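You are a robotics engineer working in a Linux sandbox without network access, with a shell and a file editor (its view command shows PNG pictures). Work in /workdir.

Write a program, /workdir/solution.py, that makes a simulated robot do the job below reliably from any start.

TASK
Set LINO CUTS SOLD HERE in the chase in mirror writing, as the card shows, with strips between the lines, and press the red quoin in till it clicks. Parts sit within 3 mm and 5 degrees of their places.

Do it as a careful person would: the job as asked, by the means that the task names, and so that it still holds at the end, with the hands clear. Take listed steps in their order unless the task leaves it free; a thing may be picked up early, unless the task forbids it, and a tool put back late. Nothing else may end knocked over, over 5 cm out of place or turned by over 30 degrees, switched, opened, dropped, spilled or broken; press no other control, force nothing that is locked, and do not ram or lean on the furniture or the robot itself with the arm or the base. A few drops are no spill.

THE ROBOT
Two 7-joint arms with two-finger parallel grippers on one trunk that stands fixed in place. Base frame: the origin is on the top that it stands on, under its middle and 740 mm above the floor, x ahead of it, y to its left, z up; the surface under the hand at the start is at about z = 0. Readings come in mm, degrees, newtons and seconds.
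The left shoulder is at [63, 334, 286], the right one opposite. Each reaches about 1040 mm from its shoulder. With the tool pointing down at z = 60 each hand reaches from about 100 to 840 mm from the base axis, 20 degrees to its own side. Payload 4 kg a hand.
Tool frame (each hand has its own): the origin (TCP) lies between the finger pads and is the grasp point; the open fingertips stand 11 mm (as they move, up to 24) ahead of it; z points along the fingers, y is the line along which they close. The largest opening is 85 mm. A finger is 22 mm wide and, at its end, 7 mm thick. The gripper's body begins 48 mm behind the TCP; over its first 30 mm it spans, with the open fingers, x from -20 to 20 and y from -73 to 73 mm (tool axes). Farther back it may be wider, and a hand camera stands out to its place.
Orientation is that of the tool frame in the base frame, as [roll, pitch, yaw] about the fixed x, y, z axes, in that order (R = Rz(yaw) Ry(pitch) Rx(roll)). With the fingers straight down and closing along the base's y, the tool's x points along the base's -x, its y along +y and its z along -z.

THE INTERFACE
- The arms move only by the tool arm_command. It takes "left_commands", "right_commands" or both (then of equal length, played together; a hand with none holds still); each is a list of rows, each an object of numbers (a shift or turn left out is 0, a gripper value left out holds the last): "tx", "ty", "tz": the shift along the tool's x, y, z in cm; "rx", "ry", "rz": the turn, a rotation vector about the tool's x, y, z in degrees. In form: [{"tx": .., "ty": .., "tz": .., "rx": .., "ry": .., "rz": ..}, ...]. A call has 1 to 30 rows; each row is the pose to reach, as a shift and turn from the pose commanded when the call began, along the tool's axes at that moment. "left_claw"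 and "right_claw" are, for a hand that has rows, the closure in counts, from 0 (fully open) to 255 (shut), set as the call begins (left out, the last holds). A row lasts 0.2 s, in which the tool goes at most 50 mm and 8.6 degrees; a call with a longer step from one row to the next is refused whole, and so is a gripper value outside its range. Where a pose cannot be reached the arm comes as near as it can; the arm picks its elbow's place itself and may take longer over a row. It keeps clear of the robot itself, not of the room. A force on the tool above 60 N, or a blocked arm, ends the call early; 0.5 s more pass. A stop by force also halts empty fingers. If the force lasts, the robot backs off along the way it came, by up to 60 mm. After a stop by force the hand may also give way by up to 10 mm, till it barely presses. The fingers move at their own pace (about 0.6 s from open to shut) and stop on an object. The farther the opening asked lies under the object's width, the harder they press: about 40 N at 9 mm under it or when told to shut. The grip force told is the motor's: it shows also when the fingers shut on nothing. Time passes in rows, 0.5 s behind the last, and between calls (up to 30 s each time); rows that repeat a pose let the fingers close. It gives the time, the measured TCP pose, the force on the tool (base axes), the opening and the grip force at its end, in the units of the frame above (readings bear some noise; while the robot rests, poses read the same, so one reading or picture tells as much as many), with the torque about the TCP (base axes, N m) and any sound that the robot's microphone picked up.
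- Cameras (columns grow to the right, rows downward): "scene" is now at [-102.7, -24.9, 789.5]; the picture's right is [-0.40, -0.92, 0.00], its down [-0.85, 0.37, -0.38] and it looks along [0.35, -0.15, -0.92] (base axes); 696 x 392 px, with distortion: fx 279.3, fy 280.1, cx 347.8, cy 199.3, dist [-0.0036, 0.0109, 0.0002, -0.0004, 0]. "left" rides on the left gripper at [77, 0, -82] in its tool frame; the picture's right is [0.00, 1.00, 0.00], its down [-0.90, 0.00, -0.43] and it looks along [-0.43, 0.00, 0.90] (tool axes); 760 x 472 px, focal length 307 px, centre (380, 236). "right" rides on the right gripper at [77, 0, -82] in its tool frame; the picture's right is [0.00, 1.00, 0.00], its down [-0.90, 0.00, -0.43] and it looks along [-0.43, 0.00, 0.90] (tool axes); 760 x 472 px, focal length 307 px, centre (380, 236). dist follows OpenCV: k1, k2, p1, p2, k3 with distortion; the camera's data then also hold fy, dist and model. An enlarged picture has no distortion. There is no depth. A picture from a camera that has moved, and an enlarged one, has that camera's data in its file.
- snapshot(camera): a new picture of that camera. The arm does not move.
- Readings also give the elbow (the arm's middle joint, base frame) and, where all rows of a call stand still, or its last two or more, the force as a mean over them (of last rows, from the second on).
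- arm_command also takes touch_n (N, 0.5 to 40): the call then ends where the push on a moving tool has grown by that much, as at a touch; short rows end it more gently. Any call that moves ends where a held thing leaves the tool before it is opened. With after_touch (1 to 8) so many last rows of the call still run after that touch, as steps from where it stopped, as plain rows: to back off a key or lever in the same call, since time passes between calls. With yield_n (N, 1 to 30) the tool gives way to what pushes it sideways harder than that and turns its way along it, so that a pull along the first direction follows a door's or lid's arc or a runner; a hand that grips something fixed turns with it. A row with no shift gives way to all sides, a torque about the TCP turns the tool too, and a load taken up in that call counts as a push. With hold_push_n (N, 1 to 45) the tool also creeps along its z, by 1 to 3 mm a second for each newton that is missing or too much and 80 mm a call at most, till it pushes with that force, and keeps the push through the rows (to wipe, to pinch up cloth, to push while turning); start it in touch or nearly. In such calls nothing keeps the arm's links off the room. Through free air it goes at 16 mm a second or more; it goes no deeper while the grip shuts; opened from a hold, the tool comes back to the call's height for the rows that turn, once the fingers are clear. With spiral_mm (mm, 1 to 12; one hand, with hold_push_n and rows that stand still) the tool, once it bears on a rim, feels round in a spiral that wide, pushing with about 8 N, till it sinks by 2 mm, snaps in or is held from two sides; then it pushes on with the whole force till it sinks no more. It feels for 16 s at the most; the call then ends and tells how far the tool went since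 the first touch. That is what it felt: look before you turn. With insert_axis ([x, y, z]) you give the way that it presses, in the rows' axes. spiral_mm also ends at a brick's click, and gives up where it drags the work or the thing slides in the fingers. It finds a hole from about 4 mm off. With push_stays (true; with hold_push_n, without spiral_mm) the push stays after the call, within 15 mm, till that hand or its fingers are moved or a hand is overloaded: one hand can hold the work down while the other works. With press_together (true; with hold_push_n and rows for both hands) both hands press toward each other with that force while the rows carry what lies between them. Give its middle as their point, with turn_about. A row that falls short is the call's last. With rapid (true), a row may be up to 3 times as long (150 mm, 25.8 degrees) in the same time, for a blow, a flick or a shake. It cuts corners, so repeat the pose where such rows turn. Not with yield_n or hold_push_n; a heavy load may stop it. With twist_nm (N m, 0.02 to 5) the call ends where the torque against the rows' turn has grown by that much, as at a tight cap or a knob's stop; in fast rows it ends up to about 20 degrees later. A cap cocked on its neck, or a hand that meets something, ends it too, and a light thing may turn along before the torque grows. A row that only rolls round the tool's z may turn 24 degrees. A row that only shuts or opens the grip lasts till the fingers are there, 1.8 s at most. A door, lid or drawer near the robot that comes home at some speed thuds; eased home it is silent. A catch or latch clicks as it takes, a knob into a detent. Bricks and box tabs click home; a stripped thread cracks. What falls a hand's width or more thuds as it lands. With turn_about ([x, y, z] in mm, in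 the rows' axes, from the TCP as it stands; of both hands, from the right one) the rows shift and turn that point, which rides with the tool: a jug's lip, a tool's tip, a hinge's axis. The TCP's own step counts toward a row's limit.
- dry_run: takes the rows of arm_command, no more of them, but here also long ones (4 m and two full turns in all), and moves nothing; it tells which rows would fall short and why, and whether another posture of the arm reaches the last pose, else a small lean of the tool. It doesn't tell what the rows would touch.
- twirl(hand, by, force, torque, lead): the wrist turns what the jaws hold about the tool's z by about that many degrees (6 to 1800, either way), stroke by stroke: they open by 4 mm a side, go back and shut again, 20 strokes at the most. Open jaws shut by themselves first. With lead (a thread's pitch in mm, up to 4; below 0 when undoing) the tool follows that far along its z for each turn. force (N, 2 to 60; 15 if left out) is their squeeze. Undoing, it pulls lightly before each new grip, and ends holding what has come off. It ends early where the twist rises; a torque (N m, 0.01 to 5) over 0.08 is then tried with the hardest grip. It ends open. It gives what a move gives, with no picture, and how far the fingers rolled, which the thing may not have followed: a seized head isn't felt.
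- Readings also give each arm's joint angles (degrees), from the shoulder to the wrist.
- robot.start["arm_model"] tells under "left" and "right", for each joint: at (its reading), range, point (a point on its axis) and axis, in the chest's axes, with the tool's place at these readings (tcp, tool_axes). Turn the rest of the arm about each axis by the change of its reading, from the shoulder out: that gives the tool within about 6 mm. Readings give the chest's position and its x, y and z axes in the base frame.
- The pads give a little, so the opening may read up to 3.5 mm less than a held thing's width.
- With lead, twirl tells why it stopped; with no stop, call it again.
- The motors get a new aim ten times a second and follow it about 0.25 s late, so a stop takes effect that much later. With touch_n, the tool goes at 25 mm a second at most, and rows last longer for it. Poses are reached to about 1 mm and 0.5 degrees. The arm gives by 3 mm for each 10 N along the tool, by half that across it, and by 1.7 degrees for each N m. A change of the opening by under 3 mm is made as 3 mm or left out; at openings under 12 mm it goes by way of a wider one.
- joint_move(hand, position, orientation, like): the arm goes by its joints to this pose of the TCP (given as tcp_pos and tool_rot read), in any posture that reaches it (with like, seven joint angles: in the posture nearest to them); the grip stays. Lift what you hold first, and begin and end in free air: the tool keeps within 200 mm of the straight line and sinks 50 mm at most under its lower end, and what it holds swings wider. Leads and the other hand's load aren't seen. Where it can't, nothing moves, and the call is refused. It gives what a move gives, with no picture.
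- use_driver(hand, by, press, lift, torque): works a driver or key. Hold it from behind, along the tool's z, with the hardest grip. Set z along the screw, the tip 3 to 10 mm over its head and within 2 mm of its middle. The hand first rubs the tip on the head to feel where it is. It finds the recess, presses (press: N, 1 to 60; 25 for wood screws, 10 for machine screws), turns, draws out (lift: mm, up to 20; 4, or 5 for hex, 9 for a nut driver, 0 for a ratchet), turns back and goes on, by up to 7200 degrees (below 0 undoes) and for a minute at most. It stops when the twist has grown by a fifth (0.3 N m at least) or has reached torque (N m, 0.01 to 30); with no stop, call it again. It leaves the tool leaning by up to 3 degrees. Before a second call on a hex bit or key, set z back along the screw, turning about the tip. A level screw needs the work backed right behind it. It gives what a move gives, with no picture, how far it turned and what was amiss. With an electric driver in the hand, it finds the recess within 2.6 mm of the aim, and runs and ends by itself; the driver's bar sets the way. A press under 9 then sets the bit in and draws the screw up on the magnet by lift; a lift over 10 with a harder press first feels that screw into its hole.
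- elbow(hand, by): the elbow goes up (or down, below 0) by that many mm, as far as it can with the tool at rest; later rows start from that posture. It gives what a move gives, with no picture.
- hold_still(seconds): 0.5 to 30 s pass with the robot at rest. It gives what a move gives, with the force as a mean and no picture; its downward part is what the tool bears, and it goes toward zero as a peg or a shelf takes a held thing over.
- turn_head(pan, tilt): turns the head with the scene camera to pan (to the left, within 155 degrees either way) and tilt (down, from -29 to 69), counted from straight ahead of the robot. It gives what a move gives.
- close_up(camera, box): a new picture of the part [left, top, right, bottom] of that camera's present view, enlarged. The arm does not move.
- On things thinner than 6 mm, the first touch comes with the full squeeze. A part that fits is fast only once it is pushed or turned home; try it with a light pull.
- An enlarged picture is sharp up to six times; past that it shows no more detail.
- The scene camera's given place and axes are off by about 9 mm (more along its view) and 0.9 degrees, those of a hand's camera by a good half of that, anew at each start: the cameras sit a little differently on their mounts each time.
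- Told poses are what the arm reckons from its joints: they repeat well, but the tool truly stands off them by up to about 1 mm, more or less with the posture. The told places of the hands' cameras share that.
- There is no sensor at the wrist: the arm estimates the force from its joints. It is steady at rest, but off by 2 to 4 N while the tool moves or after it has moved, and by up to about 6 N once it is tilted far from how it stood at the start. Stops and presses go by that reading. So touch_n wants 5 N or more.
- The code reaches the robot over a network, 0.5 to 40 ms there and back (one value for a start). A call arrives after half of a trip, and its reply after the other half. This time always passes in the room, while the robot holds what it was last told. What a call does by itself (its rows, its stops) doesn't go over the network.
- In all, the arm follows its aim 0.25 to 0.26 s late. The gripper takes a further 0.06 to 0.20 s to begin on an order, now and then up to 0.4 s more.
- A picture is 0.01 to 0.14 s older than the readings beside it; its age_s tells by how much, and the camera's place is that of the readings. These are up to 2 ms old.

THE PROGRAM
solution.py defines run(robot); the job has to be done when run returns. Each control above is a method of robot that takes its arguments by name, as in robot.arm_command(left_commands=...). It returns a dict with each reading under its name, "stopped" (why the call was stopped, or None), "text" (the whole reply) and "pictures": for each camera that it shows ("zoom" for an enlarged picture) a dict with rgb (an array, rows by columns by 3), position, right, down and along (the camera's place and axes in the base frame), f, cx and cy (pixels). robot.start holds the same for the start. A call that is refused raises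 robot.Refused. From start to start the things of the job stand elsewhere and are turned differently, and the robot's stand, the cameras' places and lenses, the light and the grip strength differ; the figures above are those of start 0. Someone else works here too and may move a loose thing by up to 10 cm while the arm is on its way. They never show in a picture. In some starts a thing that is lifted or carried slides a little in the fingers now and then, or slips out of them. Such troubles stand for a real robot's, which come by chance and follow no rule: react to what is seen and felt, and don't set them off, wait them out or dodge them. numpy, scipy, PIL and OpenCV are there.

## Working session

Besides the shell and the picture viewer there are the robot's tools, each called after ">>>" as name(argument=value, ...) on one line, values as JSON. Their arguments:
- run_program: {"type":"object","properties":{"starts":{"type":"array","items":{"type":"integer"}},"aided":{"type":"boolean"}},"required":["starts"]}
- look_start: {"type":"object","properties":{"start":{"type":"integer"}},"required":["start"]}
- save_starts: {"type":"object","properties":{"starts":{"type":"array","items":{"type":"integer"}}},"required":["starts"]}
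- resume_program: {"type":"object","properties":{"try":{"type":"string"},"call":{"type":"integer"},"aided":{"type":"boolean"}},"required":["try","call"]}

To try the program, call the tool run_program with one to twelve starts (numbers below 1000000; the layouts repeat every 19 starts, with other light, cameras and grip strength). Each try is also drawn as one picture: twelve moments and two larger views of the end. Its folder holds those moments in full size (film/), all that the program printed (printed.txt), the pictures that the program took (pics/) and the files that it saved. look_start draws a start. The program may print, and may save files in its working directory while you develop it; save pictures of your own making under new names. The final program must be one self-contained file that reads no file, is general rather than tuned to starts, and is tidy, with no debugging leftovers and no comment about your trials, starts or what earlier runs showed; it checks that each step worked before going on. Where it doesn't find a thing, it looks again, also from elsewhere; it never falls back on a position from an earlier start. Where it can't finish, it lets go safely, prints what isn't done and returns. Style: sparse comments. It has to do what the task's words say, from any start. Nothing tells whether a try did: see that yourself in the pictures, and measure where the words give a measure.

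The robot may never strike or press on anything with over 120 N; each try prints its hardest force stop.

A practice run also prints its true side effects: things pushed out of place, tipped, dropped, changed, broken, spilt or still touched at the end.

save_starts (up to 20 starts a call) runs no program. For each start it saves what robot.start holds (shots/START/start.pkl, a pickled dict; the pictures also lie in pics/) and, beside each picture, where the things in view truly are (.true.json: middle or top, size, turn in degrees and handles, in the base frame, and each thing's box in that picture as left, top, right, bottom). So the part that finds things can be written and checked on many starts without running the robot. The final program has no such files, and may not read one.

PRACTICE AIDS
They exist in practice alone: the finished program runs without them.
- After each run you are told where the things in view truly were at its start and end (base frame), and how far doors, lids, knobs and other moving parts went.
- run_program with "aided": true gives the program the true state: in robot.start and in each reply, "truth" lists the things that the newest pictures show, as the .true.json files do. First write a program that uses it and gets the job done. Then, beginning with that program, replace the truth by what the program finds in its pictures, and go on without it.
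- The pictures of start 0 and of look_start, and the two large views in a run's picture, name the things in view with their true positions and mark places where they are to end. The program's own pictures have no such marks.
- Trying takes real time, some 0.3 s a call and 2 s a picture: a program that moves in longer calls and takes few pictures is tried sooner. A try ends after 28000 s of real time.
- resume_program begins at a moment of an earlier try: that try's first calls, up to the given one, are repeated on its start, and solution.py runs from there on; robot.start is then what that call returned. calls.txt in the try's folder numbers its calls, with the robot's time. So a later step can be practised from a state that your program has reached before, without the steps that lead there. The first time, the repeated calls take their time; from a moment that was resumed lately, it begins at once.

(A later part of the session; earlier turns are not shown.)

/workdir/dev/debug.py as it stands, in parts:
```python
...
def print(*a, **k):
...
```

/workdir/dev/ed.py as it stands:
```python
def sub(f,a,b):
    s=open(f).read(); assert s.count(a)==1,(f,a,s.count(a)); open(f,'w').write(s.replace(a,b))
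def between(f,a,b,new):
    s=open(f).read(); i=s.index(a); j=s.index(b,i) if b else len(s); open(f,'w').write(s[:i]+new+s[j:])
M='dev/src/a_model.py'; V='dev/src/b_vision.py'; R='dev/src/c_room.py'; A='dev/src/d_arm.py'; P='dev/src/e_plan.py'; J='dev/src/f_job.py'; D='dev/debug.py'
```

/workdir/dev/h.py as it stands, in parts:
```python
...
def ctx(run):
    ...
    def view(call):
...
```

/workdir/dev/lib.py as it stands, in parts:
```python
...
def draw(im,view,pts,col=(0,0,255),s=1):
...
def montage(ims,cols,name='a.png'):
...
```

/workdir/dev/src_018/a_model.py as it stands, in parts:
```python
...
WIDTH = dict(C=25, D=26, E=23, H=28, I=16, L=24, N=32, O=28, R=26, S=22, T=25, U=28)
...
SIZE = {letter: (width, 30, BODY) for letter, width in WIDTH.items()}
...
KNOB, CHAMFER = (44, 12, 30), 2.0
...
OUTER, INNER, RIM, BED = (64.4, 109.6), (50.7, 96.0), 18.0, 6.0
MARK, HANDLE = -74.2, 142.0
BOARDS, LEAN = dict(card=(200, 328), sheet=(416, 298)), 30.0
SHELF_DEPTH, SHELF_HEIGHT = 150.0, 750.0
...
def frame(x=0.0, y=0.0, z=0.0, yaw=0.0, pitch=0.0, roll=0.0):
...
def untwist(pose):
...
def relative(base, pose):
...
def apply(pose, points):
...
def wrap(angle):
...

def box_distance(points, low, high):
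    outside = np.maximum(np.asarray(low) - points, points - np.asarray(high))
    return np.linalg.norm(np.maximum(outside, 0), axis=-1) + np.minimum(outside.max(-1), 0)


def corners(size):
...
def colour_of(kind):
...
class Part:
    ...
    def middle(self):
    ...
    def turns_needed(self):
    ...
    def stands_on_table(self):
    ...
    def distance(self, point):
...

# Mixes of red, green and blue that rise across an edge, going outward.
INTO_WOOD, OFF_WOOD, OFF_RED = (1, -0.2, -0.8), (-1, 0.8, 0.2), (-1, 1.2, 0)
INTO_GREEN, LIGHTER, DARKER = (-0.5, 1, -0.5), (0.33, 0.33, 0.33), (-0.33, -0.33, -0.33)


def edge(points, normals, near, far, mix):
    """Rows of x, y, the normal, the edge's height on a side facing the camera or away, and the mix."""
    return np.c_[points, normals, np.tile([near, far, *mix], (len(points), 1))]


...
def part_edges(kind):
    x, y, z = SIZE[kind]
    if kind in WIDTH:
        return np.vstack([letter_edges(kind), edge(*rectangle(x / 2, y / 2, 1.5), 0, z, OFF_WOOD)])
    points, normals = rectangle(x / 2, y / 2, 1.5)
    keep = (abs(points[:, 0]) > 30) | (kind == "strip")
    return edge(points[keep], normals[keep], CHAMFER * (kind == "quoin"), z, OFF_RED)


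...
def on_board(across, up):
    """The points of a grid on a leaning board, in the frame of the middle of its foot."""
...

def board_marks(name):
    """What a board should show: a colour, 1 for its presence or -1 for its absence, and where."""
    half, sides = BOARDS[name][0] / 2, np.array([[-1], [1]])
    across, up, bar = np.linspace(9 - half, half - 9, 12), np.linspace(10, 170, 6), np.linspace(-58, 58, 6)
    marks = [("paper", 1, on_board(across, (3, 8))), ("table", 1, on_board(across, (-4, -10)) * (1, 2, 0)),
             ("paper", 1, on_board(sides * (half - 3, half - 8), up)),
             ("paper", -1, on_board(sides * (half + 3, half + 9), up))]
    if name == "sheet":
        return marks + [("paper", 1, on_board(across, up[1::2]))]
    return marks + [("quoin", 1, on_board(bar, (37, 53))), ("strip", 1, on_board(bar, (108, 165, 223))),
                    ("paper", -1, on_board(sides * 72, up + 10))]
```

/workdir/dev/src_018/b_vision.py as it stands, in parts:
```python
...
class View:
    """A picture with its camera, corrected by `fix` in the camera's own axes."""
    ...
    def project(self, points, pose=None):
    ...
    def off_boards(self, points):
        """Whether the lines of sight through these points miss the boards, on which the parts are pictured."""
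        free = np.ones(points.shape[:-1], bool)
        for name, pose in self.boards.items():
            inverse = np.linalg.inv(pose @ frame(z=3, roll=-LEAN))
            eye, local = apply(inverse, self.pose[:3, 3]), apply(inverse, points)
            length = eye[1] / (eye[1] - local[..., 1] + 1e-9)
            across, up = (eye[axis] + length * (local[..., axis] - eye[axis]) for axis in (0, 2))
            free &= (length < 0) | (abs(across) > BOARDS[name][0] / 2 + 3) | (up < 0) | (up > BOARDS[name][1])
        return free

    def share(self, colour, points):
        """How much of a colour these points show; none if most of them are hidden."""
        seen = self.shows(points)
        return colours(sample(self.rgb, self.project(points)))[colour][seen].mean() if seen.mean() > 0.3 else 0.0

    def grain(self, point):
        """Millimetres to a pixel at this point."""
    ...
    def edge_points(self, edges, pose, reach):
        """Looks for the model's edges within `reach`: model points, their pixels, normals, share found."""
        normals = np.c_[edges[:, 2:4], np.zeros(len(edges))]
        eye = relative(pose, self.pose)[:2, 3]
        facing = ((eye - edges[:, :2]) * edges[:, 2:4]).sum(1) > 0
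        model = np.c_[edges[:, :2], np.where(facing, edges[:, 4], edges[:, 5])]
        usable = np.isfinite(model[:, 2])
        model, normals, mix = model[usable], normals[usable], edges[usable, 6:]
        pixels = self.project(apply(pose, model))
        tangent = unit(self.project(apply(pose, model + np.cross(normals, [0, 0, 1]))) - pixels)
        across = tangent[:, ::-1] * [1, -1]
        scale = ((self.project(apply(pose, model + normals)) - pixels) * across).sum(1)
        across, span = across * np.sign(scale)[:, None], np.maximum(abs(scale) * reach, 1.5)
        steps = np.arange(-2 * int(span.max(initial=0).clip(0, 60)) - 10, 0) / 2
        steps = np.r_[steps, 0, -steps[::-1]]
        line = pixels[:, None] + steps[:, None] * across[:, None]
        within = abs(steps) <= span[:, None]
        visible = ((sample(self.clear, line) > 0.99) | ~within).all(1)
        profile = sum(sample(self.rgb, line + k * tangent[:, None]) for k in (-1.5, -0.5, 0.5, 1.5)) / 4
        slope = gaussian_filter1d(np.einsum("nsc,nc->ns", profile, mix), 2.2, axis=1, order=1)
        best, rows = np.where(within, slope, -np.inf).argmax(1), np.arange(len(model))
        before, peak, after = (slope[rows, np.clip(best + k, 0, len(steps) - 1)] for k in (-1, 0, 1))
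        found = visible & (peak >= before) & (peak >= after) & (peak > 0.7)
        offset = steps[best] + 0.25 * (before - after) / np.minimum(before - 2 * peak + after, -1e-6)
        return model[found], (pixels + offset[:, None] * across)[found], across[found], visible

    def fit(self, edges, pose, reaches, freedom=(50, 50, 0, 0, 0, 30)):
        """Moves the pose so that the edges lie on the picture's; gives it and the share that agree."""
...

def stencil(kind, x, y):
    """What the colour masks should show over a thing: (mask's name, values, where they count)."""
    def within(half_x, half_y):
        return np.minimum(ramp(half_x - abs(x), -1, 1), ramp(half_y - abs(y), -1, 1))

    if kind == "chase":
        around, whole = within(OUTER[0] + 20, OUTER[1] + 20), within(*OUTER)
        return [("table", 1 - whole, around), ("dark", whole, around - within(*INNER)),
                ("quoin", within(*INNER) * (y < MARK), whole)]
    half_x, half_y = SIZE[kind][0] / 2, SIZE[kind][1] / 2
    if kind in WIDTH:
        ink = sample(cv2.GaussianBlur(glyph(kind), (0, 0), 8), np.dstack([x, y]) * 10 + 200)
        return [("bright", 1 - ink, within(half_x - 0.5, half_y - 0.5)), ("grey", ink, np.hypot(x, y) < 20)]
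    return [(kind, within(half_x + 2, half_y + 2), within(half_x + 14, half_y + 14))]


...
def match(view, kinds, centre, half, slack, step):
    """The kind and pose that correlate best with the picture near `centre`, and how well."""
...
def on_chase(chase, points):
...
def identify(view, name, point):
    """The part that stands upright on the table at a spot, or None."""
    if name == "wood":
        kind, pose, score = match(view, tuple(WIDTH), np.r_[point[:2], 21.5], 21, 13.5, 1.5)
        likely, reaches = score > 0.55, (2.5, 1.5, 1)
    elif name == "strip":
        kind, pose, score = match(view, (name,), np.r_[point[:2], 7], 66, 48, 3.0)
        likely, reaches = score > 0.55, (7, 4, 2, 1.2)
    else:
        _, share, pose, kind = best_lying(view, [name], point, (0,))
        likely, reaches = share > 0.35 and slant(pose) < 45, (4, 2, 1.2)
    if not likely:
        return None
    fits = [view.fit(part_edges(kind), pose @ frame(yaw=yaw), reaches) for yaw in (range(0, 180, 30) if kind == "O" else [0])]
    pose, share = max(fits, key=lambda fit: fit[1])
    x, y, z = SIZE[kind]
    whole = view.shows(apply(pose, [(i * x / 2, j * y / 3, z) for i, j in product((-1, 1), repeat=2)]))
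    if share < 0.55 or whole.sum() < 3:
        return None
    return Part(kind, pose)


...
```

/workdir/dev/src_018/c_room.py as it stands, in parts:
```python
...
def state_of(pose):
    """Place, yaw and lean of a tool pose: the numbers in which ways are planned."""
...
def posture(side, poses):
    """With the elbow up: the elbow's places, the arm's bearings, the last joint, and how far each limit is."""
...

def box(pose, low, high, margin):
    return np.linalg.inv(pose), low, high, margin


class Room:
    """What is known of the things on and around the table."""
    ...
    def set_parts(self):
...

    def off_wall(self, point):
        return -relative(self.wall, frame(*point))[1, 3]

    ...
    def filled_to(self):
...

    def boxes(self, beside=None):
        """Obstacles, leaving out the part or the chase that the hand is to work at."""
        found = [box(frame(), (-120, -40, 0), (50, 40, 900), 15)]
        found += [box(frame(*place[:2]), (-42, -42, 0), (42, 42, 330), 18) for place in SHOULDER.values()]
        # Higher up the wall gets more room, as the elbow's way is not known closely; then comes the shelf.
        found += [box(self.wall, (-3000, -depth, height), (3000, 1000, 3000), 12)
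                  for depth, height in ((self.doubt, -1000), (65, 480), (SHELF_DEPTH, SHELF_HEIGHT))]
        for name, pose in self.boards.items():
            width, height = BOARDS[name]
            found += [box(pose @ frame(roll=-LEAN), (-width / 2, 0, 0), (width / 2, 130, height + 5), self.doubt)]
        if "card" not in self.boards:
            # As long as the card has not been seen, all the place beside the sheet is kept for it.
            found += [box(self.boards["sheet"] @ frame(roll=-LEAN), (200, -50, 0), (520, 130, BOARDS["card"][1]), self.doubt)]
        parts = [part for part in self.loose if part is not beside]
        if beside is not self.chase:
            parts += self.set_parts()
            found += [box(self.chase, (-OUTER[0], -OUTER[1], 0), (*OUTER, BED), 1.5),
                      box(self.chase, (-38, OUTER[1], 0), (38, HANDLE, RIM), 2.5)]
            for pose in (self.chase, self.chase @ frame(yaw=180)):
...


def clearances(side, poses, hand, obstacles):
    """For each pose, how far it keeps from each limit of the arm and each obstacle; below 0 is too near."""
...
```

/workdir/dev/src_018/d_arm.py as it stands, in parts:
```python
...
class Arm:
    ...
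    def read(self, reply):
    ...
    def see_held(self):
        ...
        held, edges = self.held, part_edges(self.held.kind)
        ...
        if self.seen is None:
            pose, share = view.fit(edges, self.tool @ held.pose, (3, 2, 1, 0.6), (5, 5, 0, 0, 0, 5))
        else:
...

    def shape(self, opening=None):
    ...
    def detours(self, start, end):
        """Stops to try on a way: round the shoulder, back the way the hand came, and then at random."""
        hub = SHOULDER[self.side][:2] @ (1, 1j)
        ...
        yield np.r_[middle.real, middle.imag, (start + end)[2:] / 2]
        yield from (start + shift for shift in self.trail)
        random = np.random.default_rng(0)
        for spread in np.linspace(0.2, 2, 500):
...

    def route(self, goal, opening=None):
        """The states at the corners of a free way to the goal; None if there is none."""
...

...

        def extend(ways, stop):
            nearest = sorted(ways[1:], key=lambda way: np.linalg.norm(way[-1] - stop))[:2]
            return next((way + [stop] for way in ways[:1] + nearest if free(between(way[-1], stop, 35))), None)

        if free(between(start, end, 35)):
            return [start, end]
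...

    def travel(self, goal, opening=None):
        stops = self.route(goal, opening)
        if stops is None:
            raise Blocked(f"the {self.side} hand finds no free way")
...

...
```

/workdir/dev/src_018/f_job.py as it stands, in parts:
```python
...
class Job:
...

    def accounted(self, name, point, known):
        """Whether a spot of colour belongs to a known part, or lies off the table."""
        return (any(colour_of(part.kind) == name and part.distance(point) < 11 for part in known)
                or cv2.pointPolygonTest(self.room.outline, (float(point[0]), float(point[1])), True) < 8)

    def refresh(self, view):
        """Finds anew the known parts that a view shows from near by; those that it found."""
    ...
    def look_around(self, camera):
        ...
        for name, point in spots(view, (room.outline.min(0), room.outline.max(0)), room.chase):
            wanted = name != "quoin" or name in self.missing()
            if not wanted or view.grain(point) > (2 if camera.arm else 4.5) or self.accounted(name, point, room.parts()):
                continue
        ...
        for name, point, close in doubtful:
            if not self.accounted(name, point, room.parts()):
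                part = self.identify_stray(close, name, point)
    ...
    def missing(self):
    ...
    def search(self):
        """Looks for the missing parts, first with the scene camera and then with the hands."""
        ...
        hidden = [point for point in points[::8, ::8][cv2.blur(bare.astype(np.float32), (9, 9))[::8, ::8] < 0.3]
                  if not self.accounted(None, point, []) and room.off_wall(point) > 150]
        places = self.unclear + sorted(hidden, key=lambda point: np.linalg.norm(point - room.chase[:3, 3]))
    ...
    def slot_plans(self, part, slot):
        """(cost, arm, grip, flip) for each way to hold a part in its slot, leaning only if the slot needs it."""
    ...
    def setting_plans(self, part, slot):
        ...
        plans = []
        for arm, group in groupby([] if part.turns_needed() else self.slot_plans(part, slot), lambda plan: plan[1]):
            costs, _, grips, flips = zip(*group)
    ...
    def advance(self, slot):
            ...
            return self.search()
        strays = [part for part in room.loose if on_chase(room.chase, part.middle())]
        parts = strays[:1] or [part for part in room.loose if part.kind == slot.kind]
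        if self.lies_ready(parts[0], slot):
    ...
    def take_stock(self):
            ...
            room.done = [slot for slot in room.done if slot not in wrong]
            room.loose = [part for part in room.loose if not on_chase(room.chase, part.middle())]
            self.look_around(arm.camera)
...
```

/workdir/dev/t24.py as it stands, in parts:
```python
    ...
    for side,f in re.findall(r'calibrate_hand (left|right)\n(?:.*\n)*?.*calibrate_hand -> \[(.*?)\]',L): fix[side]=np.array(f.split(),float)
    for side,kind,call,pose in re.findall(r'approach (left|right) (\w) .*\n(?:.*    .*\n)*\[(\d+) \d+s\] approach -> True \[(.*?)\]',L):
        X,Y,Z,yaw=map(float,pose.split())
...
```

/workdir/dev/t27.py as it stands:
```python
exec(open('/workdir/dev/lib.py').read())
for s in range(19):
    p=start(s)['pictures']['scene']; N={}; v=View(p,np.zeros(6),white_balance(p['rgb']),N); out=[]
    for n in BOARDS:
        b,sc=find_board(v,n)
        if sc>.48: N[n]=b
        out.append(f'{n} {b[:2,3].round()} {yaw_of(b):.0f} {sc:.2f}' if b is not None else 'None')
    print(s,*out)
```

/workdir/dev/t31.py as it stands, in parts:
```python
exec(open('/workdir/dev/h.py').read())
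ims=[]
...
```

View /workdir/pics/a.png

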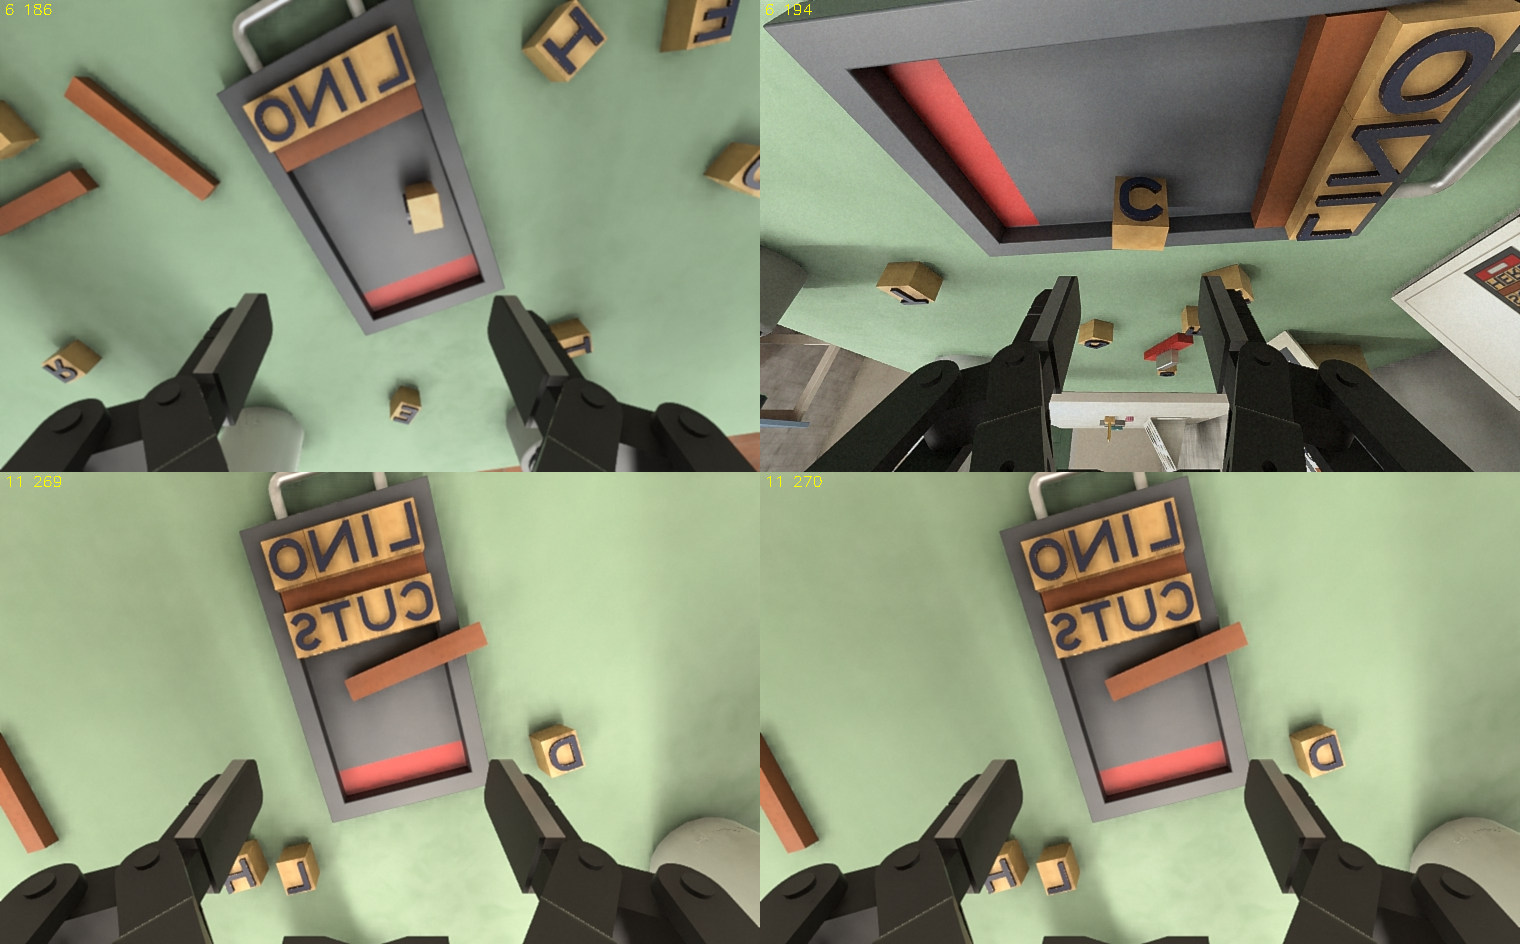

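```bash
cd /workdir; cat > /tmp/e.py <<'E'
exec(open('dev/ed.py').read())
# A: hue edges
between(M,'# Mixes of red, green','def edge(','''# Mixes of red, green and blue that rise across an edge, going outward; and whether only the hue counts.
INTO_WOOD, OFF_WOOD, OFF_RED = (1, -0.2, -0.8, 0), (-1, 0.8, 0.2, 0), (-1, 1, 0, 1)
INTO_GREEN, LIGHTER, DARKER = (-0.5, 1, -0.5, 0), (0.33, 0.33, 0.33, 0), (-0.33, -0.33, -0.33, 0)


''')
sub(V,'''        slope = gaussian_filter1d(np.einsum("nsc,nc->ns", profile, mix), 2.2, axis=1, order=1)''',
'''        shade = (120 / (profile.mean(2) + 15)) ** mix[:, 3:]
        slope = gaussian_filter1d(np.einsum("nsc,nc->ns", profile, mix[:, :3]) * shade, 2.2, axis=1, order=1)''')
# B: boards
between(M,'def board_marks(name):',None,'''def board_boxes(boards, margin):
    """The boards with what they lean on: a narrow prop for the card, a full stand for the sheet."""
    boxes = []
    for name, pose in boards.items():
        width, height = BOARDS[name]
        for half, depth in ((width / 2, 130),) if name == "sheet" else ((width / 2, 12), (PROP / 2, 130)):
            boxes.append(box(pose @ frame(roll=-LEAN), (-half, -1.5, 0), (half, depth, height + 5), margin))
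    return boxes


def board_marks(name):
    """What a board should show: a colour, 1 for its presence or -1 for its absence, and where."""
    half, sides = BOARDS[name][0] / 2, np.array([[-1], [1]])
    across, up, bar = np.linspace(9 - half, half - 9, 12), np.linspace(10, 170, 6), np.linspace(-58, 58, 6)
    marks = [("paper", 1, on_board(across, (3, 8))), ("table", 1, on_board(across, (-4, -10)) * (1, 2, 0)),
             ("paper", 1, on_board(sides * (half - 3, half - 8), up)),
             ("paper", -1, on_board(sides * (half + 3, half + 9), up / 2))]
    if name == "sheet":
        pictures = [on_board(x + bar[::2] / 6, y + bar[1::2] / 3) for x, y in ((-153, 218), (-26, 50), (126, 46))]
        return marks + [("paper", 1, on_board((-95, 48, 172), up[:3]))] + [("paper", -1, points) for points in pictures]
    return marks + [("quoin", 1, on_board(bar, (37, 53))), ("strip", 1, on_board(bar, (108, 165, 223))),
                    ("paper", -1, on_board(sides * 72, up + 10))]
''')
sub(M,'BOARDS, LEAN = dict(card=(200, 328), sheet=(416, 298)), 30.0','BOARDS, LEAN, PROP = dict(card=(200, 328), sheet=(416, 298)), 30.0, 86.0')
sub(R,'''def box(pose, low, high, margin):
    return np.linalg.inv(pose), low, high, margin


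''','')
sub(M,'def box_distance(','''def box(pose, low, high, margin):
    return np.linalg.inv(pose), low, high, margin


def box_distance(''')
between(R,'        for name, pose in self.boards.items():','        if "card" not in','''        found += board_boxes(self.boards, self.doubt)
''')
between(V,'        free = np.ones(points.shape[:-1], bool)','    def share(','''        free, eye = np.ones(points.shape[:-1], bool), self.pose[:3, 3]
        for inverse, low, high, margin in board_boxes(self.boards, 2):
            start, rays = apply(inverse, eye), (points - eye) @ inverse[:3, :3].T + 1e-9
            lengths = np.sort([(np.subtract(low, margin) - start) / rays, (np.add(high, margin) - start) / rays], axis=0)
            enter, leave = lengths[0].max(-1), lengths[1].min(-1)
            free &= (enter > leave) | (leave < 0) | (enter * (eye[2] - points[..., 2]) > eye[2])
        return free

''')
# C
sub(J,'''        return (any(colour_of(part.kind) == name and part.distance(point) < 11 for part in known)
''','''        return (any(part.distance(point) < (11 if colour_of(part.kind) == name else 4 * part.stands_on_table() - 1) for part in known)
''') if False else None
between(J,'    def accounted(self','    def refresh(','''    def on_table(self, point):
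        return cv2.pointPolygonTest(self.room.outline, (float(point[0]), float(point[1])), True) > 8

    def accounted(self, name, point):
        """Whether a spot of colour belongs to a known part; a strip's fringe may pass for wood."""
        return (any(colour_of(part.kind) == name and part.distance(point) < 11 for part in self.room.parts())
                or any(part.stands_on_table() and part.distance(point) < 5 for part in self.room.loose))

''')
sub(J,'''            wanted = name != "quoin" or name in self.missing()
            if not wanted or view.grain(point) > (2 if camera.arm else 4.5) or self.accounted(name, point, room.parts()):''',
'''            wanted = self.on_table(point) and (name != "quoin" or name in self.missing())
            if not wanted or view.grain(point) > (2 if camera.arm else 4.5) or self.accounted(name, point):''')
sub(J,'if not self.accounted(name, point, room.parts()):','if not self.accounted(name, point):')
sub(J,'if not self.accounted(None, point, []) and room.off_wall','if self.on_table(point) and room.off_wall')
# D
sub(R,'''        parts = [part for part in self.loose if part is not beside]
        if beside is not self.chase:
            parts += self.set_parts()
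''','''        if beside is self.chase:
            parts = [part for part in self.loose if part not in self.strays()]
        else:
            parts = [part for part in self.parts() if part is not beside]
''')
sub(R,'''    def off_wall(self''','''    def strays(self):
        return [part for part in self.loose if on_chase(self.chase, part.middle())]

    def lies_level(self, part):
        """Whether a part stands upright, on the table or wholly on the chase's bed."""
        outline = apply(relative(self.chase, part.pose), corners(SIZE[part.kind]))[:, :2]
        in_chase = part.pose[2, 3] < BED + 1 and (abs(outline) < np.add(INNER, 1.5)).all()
        return part.stands_on_table() or in_chase and not part.turns_needed()

    def off_wall(self''')
sub(J,'''        strays = [part for part in room.loose if on_chase(room.chase, part.middle())]
        parts = strays[:1] or''','''        parts = room.strays()[:1] or''')
sub(J,'''            room.loose = [part for part in room.loose if not on_chase(room.chase, part.middle())]''','''            room.loose = [part for part in room.loose if part not in room.strays()]''')
sub(J,'''groupby([] if part.turns_needed() else self.slot_plans(part, slot), lambda''','''groupby(self.slot_plans(part, slot) if self.room.lies_level(part) else [], lambda''')
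# E
sub(A,'''        """Stops to try on a way: round the shoulder, back the way the hand came, and then at random."""''','''        """Stops to try on a way: round the shoulder, round the chase, back the way the hand came, and at random."""''')
sub(A,'''        yield from (start + shift for shift in self.trail)
''','''        if self.held:
            places = apply(self.room.chase, list(product((-105, 0, 105), (self.room.filled_to() - 50, -150, 180), [0])))[:, :2]
            legs = np.linalg.norm(places[:, None] - [start[:2], end[:2]], axis=2)
            for index in np.argsort(legs.sum(1)):
                yield np.r_[places[index], (start + legs[index, 0] / legs[index].sum() * (end - start))[2:]]
        yield from (start + shift for shift in self.trail)
''')
between(A,'    def route(self, goal','        def extend(','''    def route(self, goal, opening, shunned=()):
        """The states at the corners of a free way to the goal that carries nothing over what is shunned; or None."""
        start, end = state_of(self.aim), state_of(goal)
        _, bearings, lasts, _ = posture(self.side, np.array([self.aim, goal]))
        turn = bearings[1] - bearings[0] - lasts[1] + self.last_joint + wrap(lasts[0] - self.last_joint)
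        end[3] = start[3] + turn + wrap(end[3] - start[3] - turn)
        hand, obstacles = self.shape(max(self.gap, opening or 0)), self.obstacles()

        def gaps(poses):
            aside = [box_distance(apply(inverse, poses[:, :3, 3]), low, high) - margin for inverse, low, high, margin in shunned]
            return np.column_stack([clearances(self.side, poses, hand, obstacles), *aside])

        allowed = np.minimum(gaps(np.array([self.aim, goal])).min(0), 0) - 1

        def free(poses):
            return (gaps(poses) >= allowed).all()

''')
sub(A,'free(between(way[-1], stop, 35))','free(between(way[-1], stop, 22))')
sub(A,'if free(between(start, end, 35)):','if free(between(start, end, 22)):')
sub(A,'''        stops = self.route(goal, opening)
        if stops is None:''','''        stops = self.held and self.route(goal, opening, self.room.shunned()) or self.route(goal, opening)
        if stops is None:''')
sub(R,'''    def boxes(self, beside''','''    def shunned(self):
        """The air over the chase and over the set type, where nothing should fall."""
        shapes = [(self.chase, np.multiply(OUTER, 2))] + [(part.pose, SIZE[part.kind]) for part in self.set_parts()]
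        return [box(pose, *corners((*size[:2], 2000))[[0, -1]], 25) for pose, size in shapes]

    def boxes(self, beside''')
E
python3 /tmp/e.py
cat > dev/t30.py <<'E'
exec(open('/workdir/dev/h.py').read())
for run in sorted(glob.glob('/workdir/runs/01[68]*')):
    run=run.split('/')[-1]; C=ctx(run); out=[]
    for l in C['L']:
        if m:=re.search(r'approach -> True \[(.*?)\]',l): p=frame(*np.array(m[1].split(),float))
        if m:=re.match(r'\[(\d+) .*HELD first (strip|quoin) \[(.*?)\] \[(.*)\]',l):
            v,tool=C['view'](int(m[1])); E=part_edges(m[2]); pose,sh=v.fit(E,p,(3,2,1,.6),(5,5,0,0,0,5))
            mm,px,ac,vis=v.edge_points(E,pose,4); err=((v.project(apply(pose,mm))-px)*ac).sum(1)*v.grain(pose[:3,3])
            ends=[np.median(err[s*mm[:,0]>49.9]) if (s*mm[:,0]>49.9).any() else np.nan for s in (1,-1)]
            out.append(f'{m[2][0]} {float(m[3].split()[0]):+.1f}/{m[4]}>{untwist(relative(p,pose))[0]:+.1f}/{sh:.2f} e{ends[0]:+.1f}{ends[1]:+.1f}')
    print(run[4:],' | '.join(out))
E
python3 dev/t30.py; python3 dev/t27.py
```

```text
start0 s -1.0/0.9>-0.9/0.89 e-0.7-0.0 | s +0.0/1.0>+0.0/0.99 e-0.1-0.2 | s -1.0/0.89>-0.8/0.75 e-0.0+1.1 | q -0.9/0.77>-0.9/0.83 e-0.6-0.0
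start1 s +0.3/0.96>+0.4/0.96 e-0.2-0.0 | s -0.9/0.99>-0.9/0.96 e-0.0-0.4 | s -0.4/0.98>-0.3/1.00 e-0.1-0.0 | q -1.1/0.78>-1.1/0.78 e-0.5-0.0
start13 s -0.1/0.9>-0.0/0.99 e-0.4-0.0 | s -0.1/0.9>+0.1/0.75 e-0.5-0.0 | s +0.6/0.9>+0.7/0.98 e-0.4-0.0 | q -0.2/0.73>-1.4/0.53 e-0.7-0.0
start17 s +0.6/0.99>+0.6/0.99 e-0.3-0.0 | s +0.1/0.99>+0.2/0.99 e-0.1-0.0 | s -0.8/0.84>-0.6/0.86 e-0.0+1.6
start2 s +0.1/1.0>+0.2/0.71 e-0.3-0.0 | s +1.3/0.84>+1.0/0.82 e+1.4-0.0 | s +0.1/0.99>-0.0/0.95 e-0.0-0.2 | q -1.5/0.78>-1.4/0.78 e-0.0+0.9
start3 s -0.1/0.97>+0.1/0.75 e-0.2+2.7 | s +0.2/1.0>+0.1/1.00 e-0.0-0.2 | s -0.9/0.87>+1.6/0.96 e+2.8-0.2 | q -1.4/0.78>-1.3/0.78 e-0.0+1.0 | q -0.7/0.78>+1.3/0.78 e-0.0-0.5
start7 s -0.1/1.0>-0.1/1.00 e-0.1-0.0 | s +0.1/1.0>+0.1/0.97 e-0.0-0.3 | s +1.0/0.89>+1.0/0.89 e+1.4+0.0 | q +1.4/0.77>+1.3/0.77 e+0.7+0.0
start9 s -0.1/1.0>-0.2/0.75 e-0.0-0.3 | s +0.3/1.0>+0.3/1.00 e-0.0-0.1 | s -0.0/0.98>-0.0/0.97 e-0.0-0.3 | q +0.8/1.0>+0.8/1.00 e-0.0-0.2
start10 s -0.4/0.99>-0.4/1.00 e-0.3+nan | s -0.0/0.9>-1.2/0.87 e-0.7+nan | s -0.4/0.9>-0.4/0.93 e-0.5+0.0 | q -1.2/0.78>-1.3/0.78 e-0.7+0.0
start11 s -0.2/1.0>-0.2/1.00 e+0.0+0.0 | s -0.2/1.0>-0.2/0.98 e-0.2-0.0
start12 s -0.1/0.89>-0.0/0.72 e-0.2-0.0 | s -0.1/1.0>-0.1/1.00 e-0.1-0.0 | s -1.7/0.91>+0.3/0.95 e-0.0-0.1 | q -1.4/0.77>-1.4/0.75 e-0.0+0.7
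start14 s -0.4/0.89>-0.4/0.87 e-0.0-0.5 | s +1.5/0.9>+1.3/0.81 e+1.1-0.0
start15 s +0.1/1.0>-0.0/0.95 e-0.0-0.2 | s +0.1/0.89>+0.0/0.91 e-0.0-0.5
start16 s +1.1/0.87>-2.3/0.87 e-0.6+3.7
start17 s -0.0/1.0>+0.0/0.99 e+0.0+0.0 | s -0.2/1.0>-0.2/1.00 e-0.0-0.0 | s -0.5/0.89>-0.4/0.89 e-0.0+1.4 | q -1.9/0.77>+0.4/1.00 e+2.6-0.2
start18 s -0.4/0.99>+2.4/0.90 e+1.5-0.0 | s -2.1/1.0>+0.6/0.87 e+1.5+0.0 | s +2.0/1.0>+2.0/0.99 e-0.0-0.4 | q +1.6/1.0>+1.6/1.00 e-0.0-0.2
start4 s +0.2/0.92>+0.2/0.86 e-0.0-0.4 | s +0.2/0.9>+0.2/0.96 e-0.0-0.4 | s +0.1/1.0>+0.0/1.00 e-0.0-0.3 | q -0.7/0.77>+1.5/0.98 e-0.0-0.4
start5 
start6 s -0.7/0.83>-0.7/0.94 e-0.4+0.0
start8 
0 card [ 517. -437.] -91 0.87 sheet [524. -15.] -81 0.82
1 card [ 504. -232.] -90 0.95 sheet [517. 216.] -95 0.79
2 card [ 542. -187.] 170 -0.03 sheet [449. 214.] 1 0.76
3 card [ 473. -581.] -89 0.48 sheet [ 464. -269.] -89 0.85
4 card [ 492. -554.] -93 0.89 sheet [ 524. -214.] -95 0.91
5 card [ 515. -660.] -90 0.51 sheet [ 540. -391.] -88 0.71
6 card [ 505. -240.] -90 0.97 sheet [533. 169.] -84 0.91
7 card [ 483. -208.] -90 0.83 sheet [525.  48.] -88 0.77
8 card [ 481. -511.] -93 0.95 sheet [501. -79.] -98 0.85
9 card [745. 103.] -9 -0.01 sheet [558. 183.] 0 0.74
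10 card [ 483. -238.] -92 0.92 sheet [477. 100.] -88 0.89
11 card [ 496. -476.] -91 0.82 sheet [521. -84.] -96 0.85
12 card [842. 181.] -1 0.32 sheet [465. 183.] -3 0.86
13 card [ 795. -303.] -45 0.68 sheet [505.  17.] -36 0.88
14 card [ 424. -186.] -89 0.83 sheet [456. 119.] -92 0.90
15 card [ 502. -478.] -93 0.74 sheet [ 513. -120.] -89 0.83
16 card [ 498. -246.] -89 0.89 sheet [525.  78.] -91 0.86
17 card [921. 189.] -3 0.11 sheet [508. 215.] -1 0.80
18 card [ 663. -174.] -47 0.48 sheet [477.  71.] -47 0.87
```

```bash
cd /workdir; cat > /tmp/e.py <<'E'
exec(open('dev/ed.py').read())
between(M,'# Mixes of red, green','def edge(','''# Mixes of red, green and blue that rise across an edge, going outward.
INTO_WOOD, OFF_WOOD, OFF_RED = (1, -0.2, -0.8), (-1, 0.8, 0.2), (-1, 1.2, 0)
INTO_GREEN, LIGHTER, DARKER = (-0.5, 1, -0.5), (0.33, 0.33, 0.33), (-0.33, -0.33, -0.33)


''')
sub(V,'''        shade = (120 / (profile.mean(2) + 15)) ** mix[:, 3:]
        slope = gaussian_filter1d(np.einsum("nsc,nc->ns", profile, mix[:, :3]) * shade, 2.2, axis=1, order=1)''','''        slope = gaussian_filter1d(np.einsum("nsc,nc->ns", profile, mix), 2.2, axis=1, order=1)''')
sub(M,'''    keep = (abs(points[:, 0]) > 30) | (kind == "strip")
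    return edge(points[keep], normals[keep], CHAMFER * (kind == "quoin"), z, OFF_RED)''','''    keep, ends = (abs(points[:, 0]) > 30) | (kind == "strip"), normals[:, 0] != 0
    return np.vstack([edge(points[keep], normals[keep], CHAMFER * (kind == "quoin"), z, OFF_RED),
                      edge(points[ends], normals[ends], z, np.nan, DARKER)])''')
sub(V,'''def stencil(kind''','''def fit_part(view, kind, pose, reaches):
    """Like View.fit; the top and the foot of a long part's end look alike, so both readings are tried."""
    pose, share = view.fit(part_edges(kind), pose, reaches)
    if kind in WIDTH:
        return pose, share
    fits = [view.fit(part_edges(kind), pose @ frame(x=shift), (1.2, reaches[-1])) for shift in (0, -1.6, 1.6, -3.2, 3.2)]
    return max(fits, key=lambda fit: fit[1])


def stencil(kind''')
sub(V,'''    fits = [view.fit(part_edges(kind), pose @ frame(yaw=yaw), reaches) for''','''    fits = [fit_part(view, kind, pose @ frame(yaw=yaw), reaches) for''')
sub(A,'''view.fit(edges, self.tool @ held.pose, (3, 2, 1, 0.6), (5, 5, 0, 0, 0, 5))''','''fit_part(view, held.kind, self.tool @ held.pose, (3, 2, 1, 0.6))''')
E
python3 /tmp/e.py
cat > dev/t30.py <<'E'
exec(open('/workdir/dev/h.py').read())
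ims=[]
for run in sorted(glob.glob('/workdir/runs/01[68]*')):
    run=run.split('/')[-1]; C=ctx(run); out=[]
    for l in C['L']:
        if m:=re.search(r'approach -> True \[(.*?)\]',l): p=frame(*np.array(m[1].split(),float))
        if m:=re.match(r'\[(\d+) .*HELD first (strip|quoin) \[(.*?)\] \[(.*)\]',l):
            v,tool=C['view'](int(m[1])); E=part_edges(m[2]); pose,sh=fit_part(v,m[2],p,(3,2,1,.6))
            mm,px,ac,vis=v.edge_points(E,pose,1.5); err=((v.project(apply(pose,mm))-px)*ac).sum(1)*v.grain(pose[:3,3])
            s=np.sign(relative(pose,v.pose)[0,3]); sel=[(s*mm[:,0]>49.9)&(mm[:,2]<5),(s*mm[:,0]>49.9)&(mm[:,2]>5),s*mm[:,0]<-49.9]
            ends=[np.median(err[k]) if k.any() else np.nan for k in sel]
            out.append(f'{m[2][0]} {float(m[3].split()[0]):+.1f}>{untwist(relative(p,pose))[0]:+.1f}/{sh:.2f} e{ends[0]:+.1f}{ends[1]:+.1f}{ends[2]:+.1f}')
            if m[2]=='quoin':
                im=np.clip(v.rgb,0,255).astype(np.uint8)[:,:,::-1].copy(); draw(im,v,apply(pose,mm),(0,255,255),1); ims.append(im[:460,300:460])
    print(run[4:],' | '.join(out))
montage(ims,12)
E
python3 dev/t30.py
```

```text
start0 s -1.0>-1.2/0.91 e+0.2-0.1-1.0 | s +0.0>+0.1/1.00 e+0.0-0.3-0.3 | s -1.0>+1.6/0.88 e+0.3-0.1-0.5 | q -0.9>+0.8/0.63 e-0.0-0.4+0.6
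start1 s +0.3>+0.3/0.96 e+0.0-0.2-0.3 | s -0.9>-0.8/0.90 e+0.1-0.1-0.5 | s -0.4>-0.5/0.98 e+0.0-0.2-0.3 | q -1.1>-1.1/0.83 e-0.0+0.0-0.5
start13 s -0.1>-0.2/0.91 e+0.2-0.1-0.6 | s -0.1>-0.2/0.91 e+0.2-0.1-0.6 | s +0.6>+0.5/0.91 e+0.1-0.1-0.6 | q -0.2>-1.3/0.80 e-0.0+0.0-0.7
start17 s +0.6>+0.5/0.99 e+0.1-0.1-0.4 | s +0.1>+0.1/0.99 e+0.1-0.1-0.2 | s -0.8>+2.2/0.96 e+0.0-0.0-0.2
start2 s +0.1>+0.1/1.00 e+0.0-0.3-0.3 | s +1.3>-1.8/0.89 e+0.1-0.1-0.5 | s +0.1>+0.1/1.00 e+0.0-0.3-0.3 | q -1.5>+0.7/0.83 e+0.1-0.0-0.6
start3 s -0.1>-0.1/0.98 e+0.1-0.1-0.4 | s +0.2>+0.2/1.00 e+0.1-0.1-0.3 | s -0.9>+1.7/0.97 e+0.1-0.1-0.3 | q -1.4>+0.5/1.00 e-0.0-0.0-0.3 | q -0.7>+1.2/0.83 e+0.0-0.0-0.5
start7 s -0.1>-0.2/1.00 e+0.0-0.1-0.2 | s +0.1>+0.2/1.00 e+0.0-0.0-0.3 | s +1.0>-1.3/0.97 e+0.0-0.0-0.1 | q +1.4>-0.3/0.92 e+0.0-0.0-0.4
start9 s -0.1>-0.1/0.99 e+0.1-0.1-0.4 | s +0.3>+0.4/1.00 e+0.0-0.2-0.2 | s -0.0>+0.1/0.98 e+0.1-0.2-0.4 | q +0.8>+0.8/0.94 e+0.0-0.1-0.2
start10 s -0.4>-0.5/0.92 e+0.1-0.1-0.5 | s -0.0>-1.4/0.91 e+0.2-0.1-0.9 | s -0.4>-0.5/0.91 e+0.1-0.1-0.6 | q -1.2>-1.2/0.71 e-0.0+0.1-0.7
start11 s -0.2>-0.3/1.00 e+0.1-0.1-0.0 | s -0.2>-0.4/1.00 e+0.1-0.1-0.3
start12 s -0.1>-0.2/0.90 e+0.1-0.1-0.4 | s -0.1>-0.2/1.00 e+0.0-0.2-0.2 | s -1.7>+0.4/1.00 e+0.1-0.1-0.3 | q -1.4>+0.3/0.88 e+0.0-0.0-0.5
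start14 s -0.4>-0.2/0.90 e+0.1-0.1-0.6 | s +1.5>-1.4/0.91 e+0.2-0.1-0.7
start15 s +0.1>+0.1/1.00 e+0.0-0.1-0.2 | s +0.1>+0.1/0.90 e+0.1-0.1-0.5
start16 s +1.1>-2.5/0.88 e+0.2-0.1-0.7
start17 s -0.0>-0.0/1.00 e+0.0-0.3-0.0 | s -0.2>-0.3/1.00 e+0.0-0.3-0.1 | s -0.5>+2.3/0.98 e+0.0-0.2-0.3 | q -1.9>+0.5/1.00 e+0.0-0.0-0.3
start18 s -0.4>-0.5/0.95 e-0.1-0.0-0.4 | s -2.1>-2.2/1.00 e+0.0-0.2-0.3 | s +2.0>+2.1/0.99 e+0.1-0.1-0.4 | q +1.6>+1.7/0.97 e+0.0-0.1-0.3
start4 s +0.2>+0.2/0.87 e+0.0-0.3-0.5 | s +0.2>+0.2/0.85 e+0.0-0.2-0.5 | s +0.1>+0.2/0.91 e+0.1-0.2-0.5 | q -0.7>+1.4/0.95 e-0.0+0.0-0.4
start5 
start6 s -0.7>-0.9/0.85 e+0.2-0.1-0.6
start8 
```

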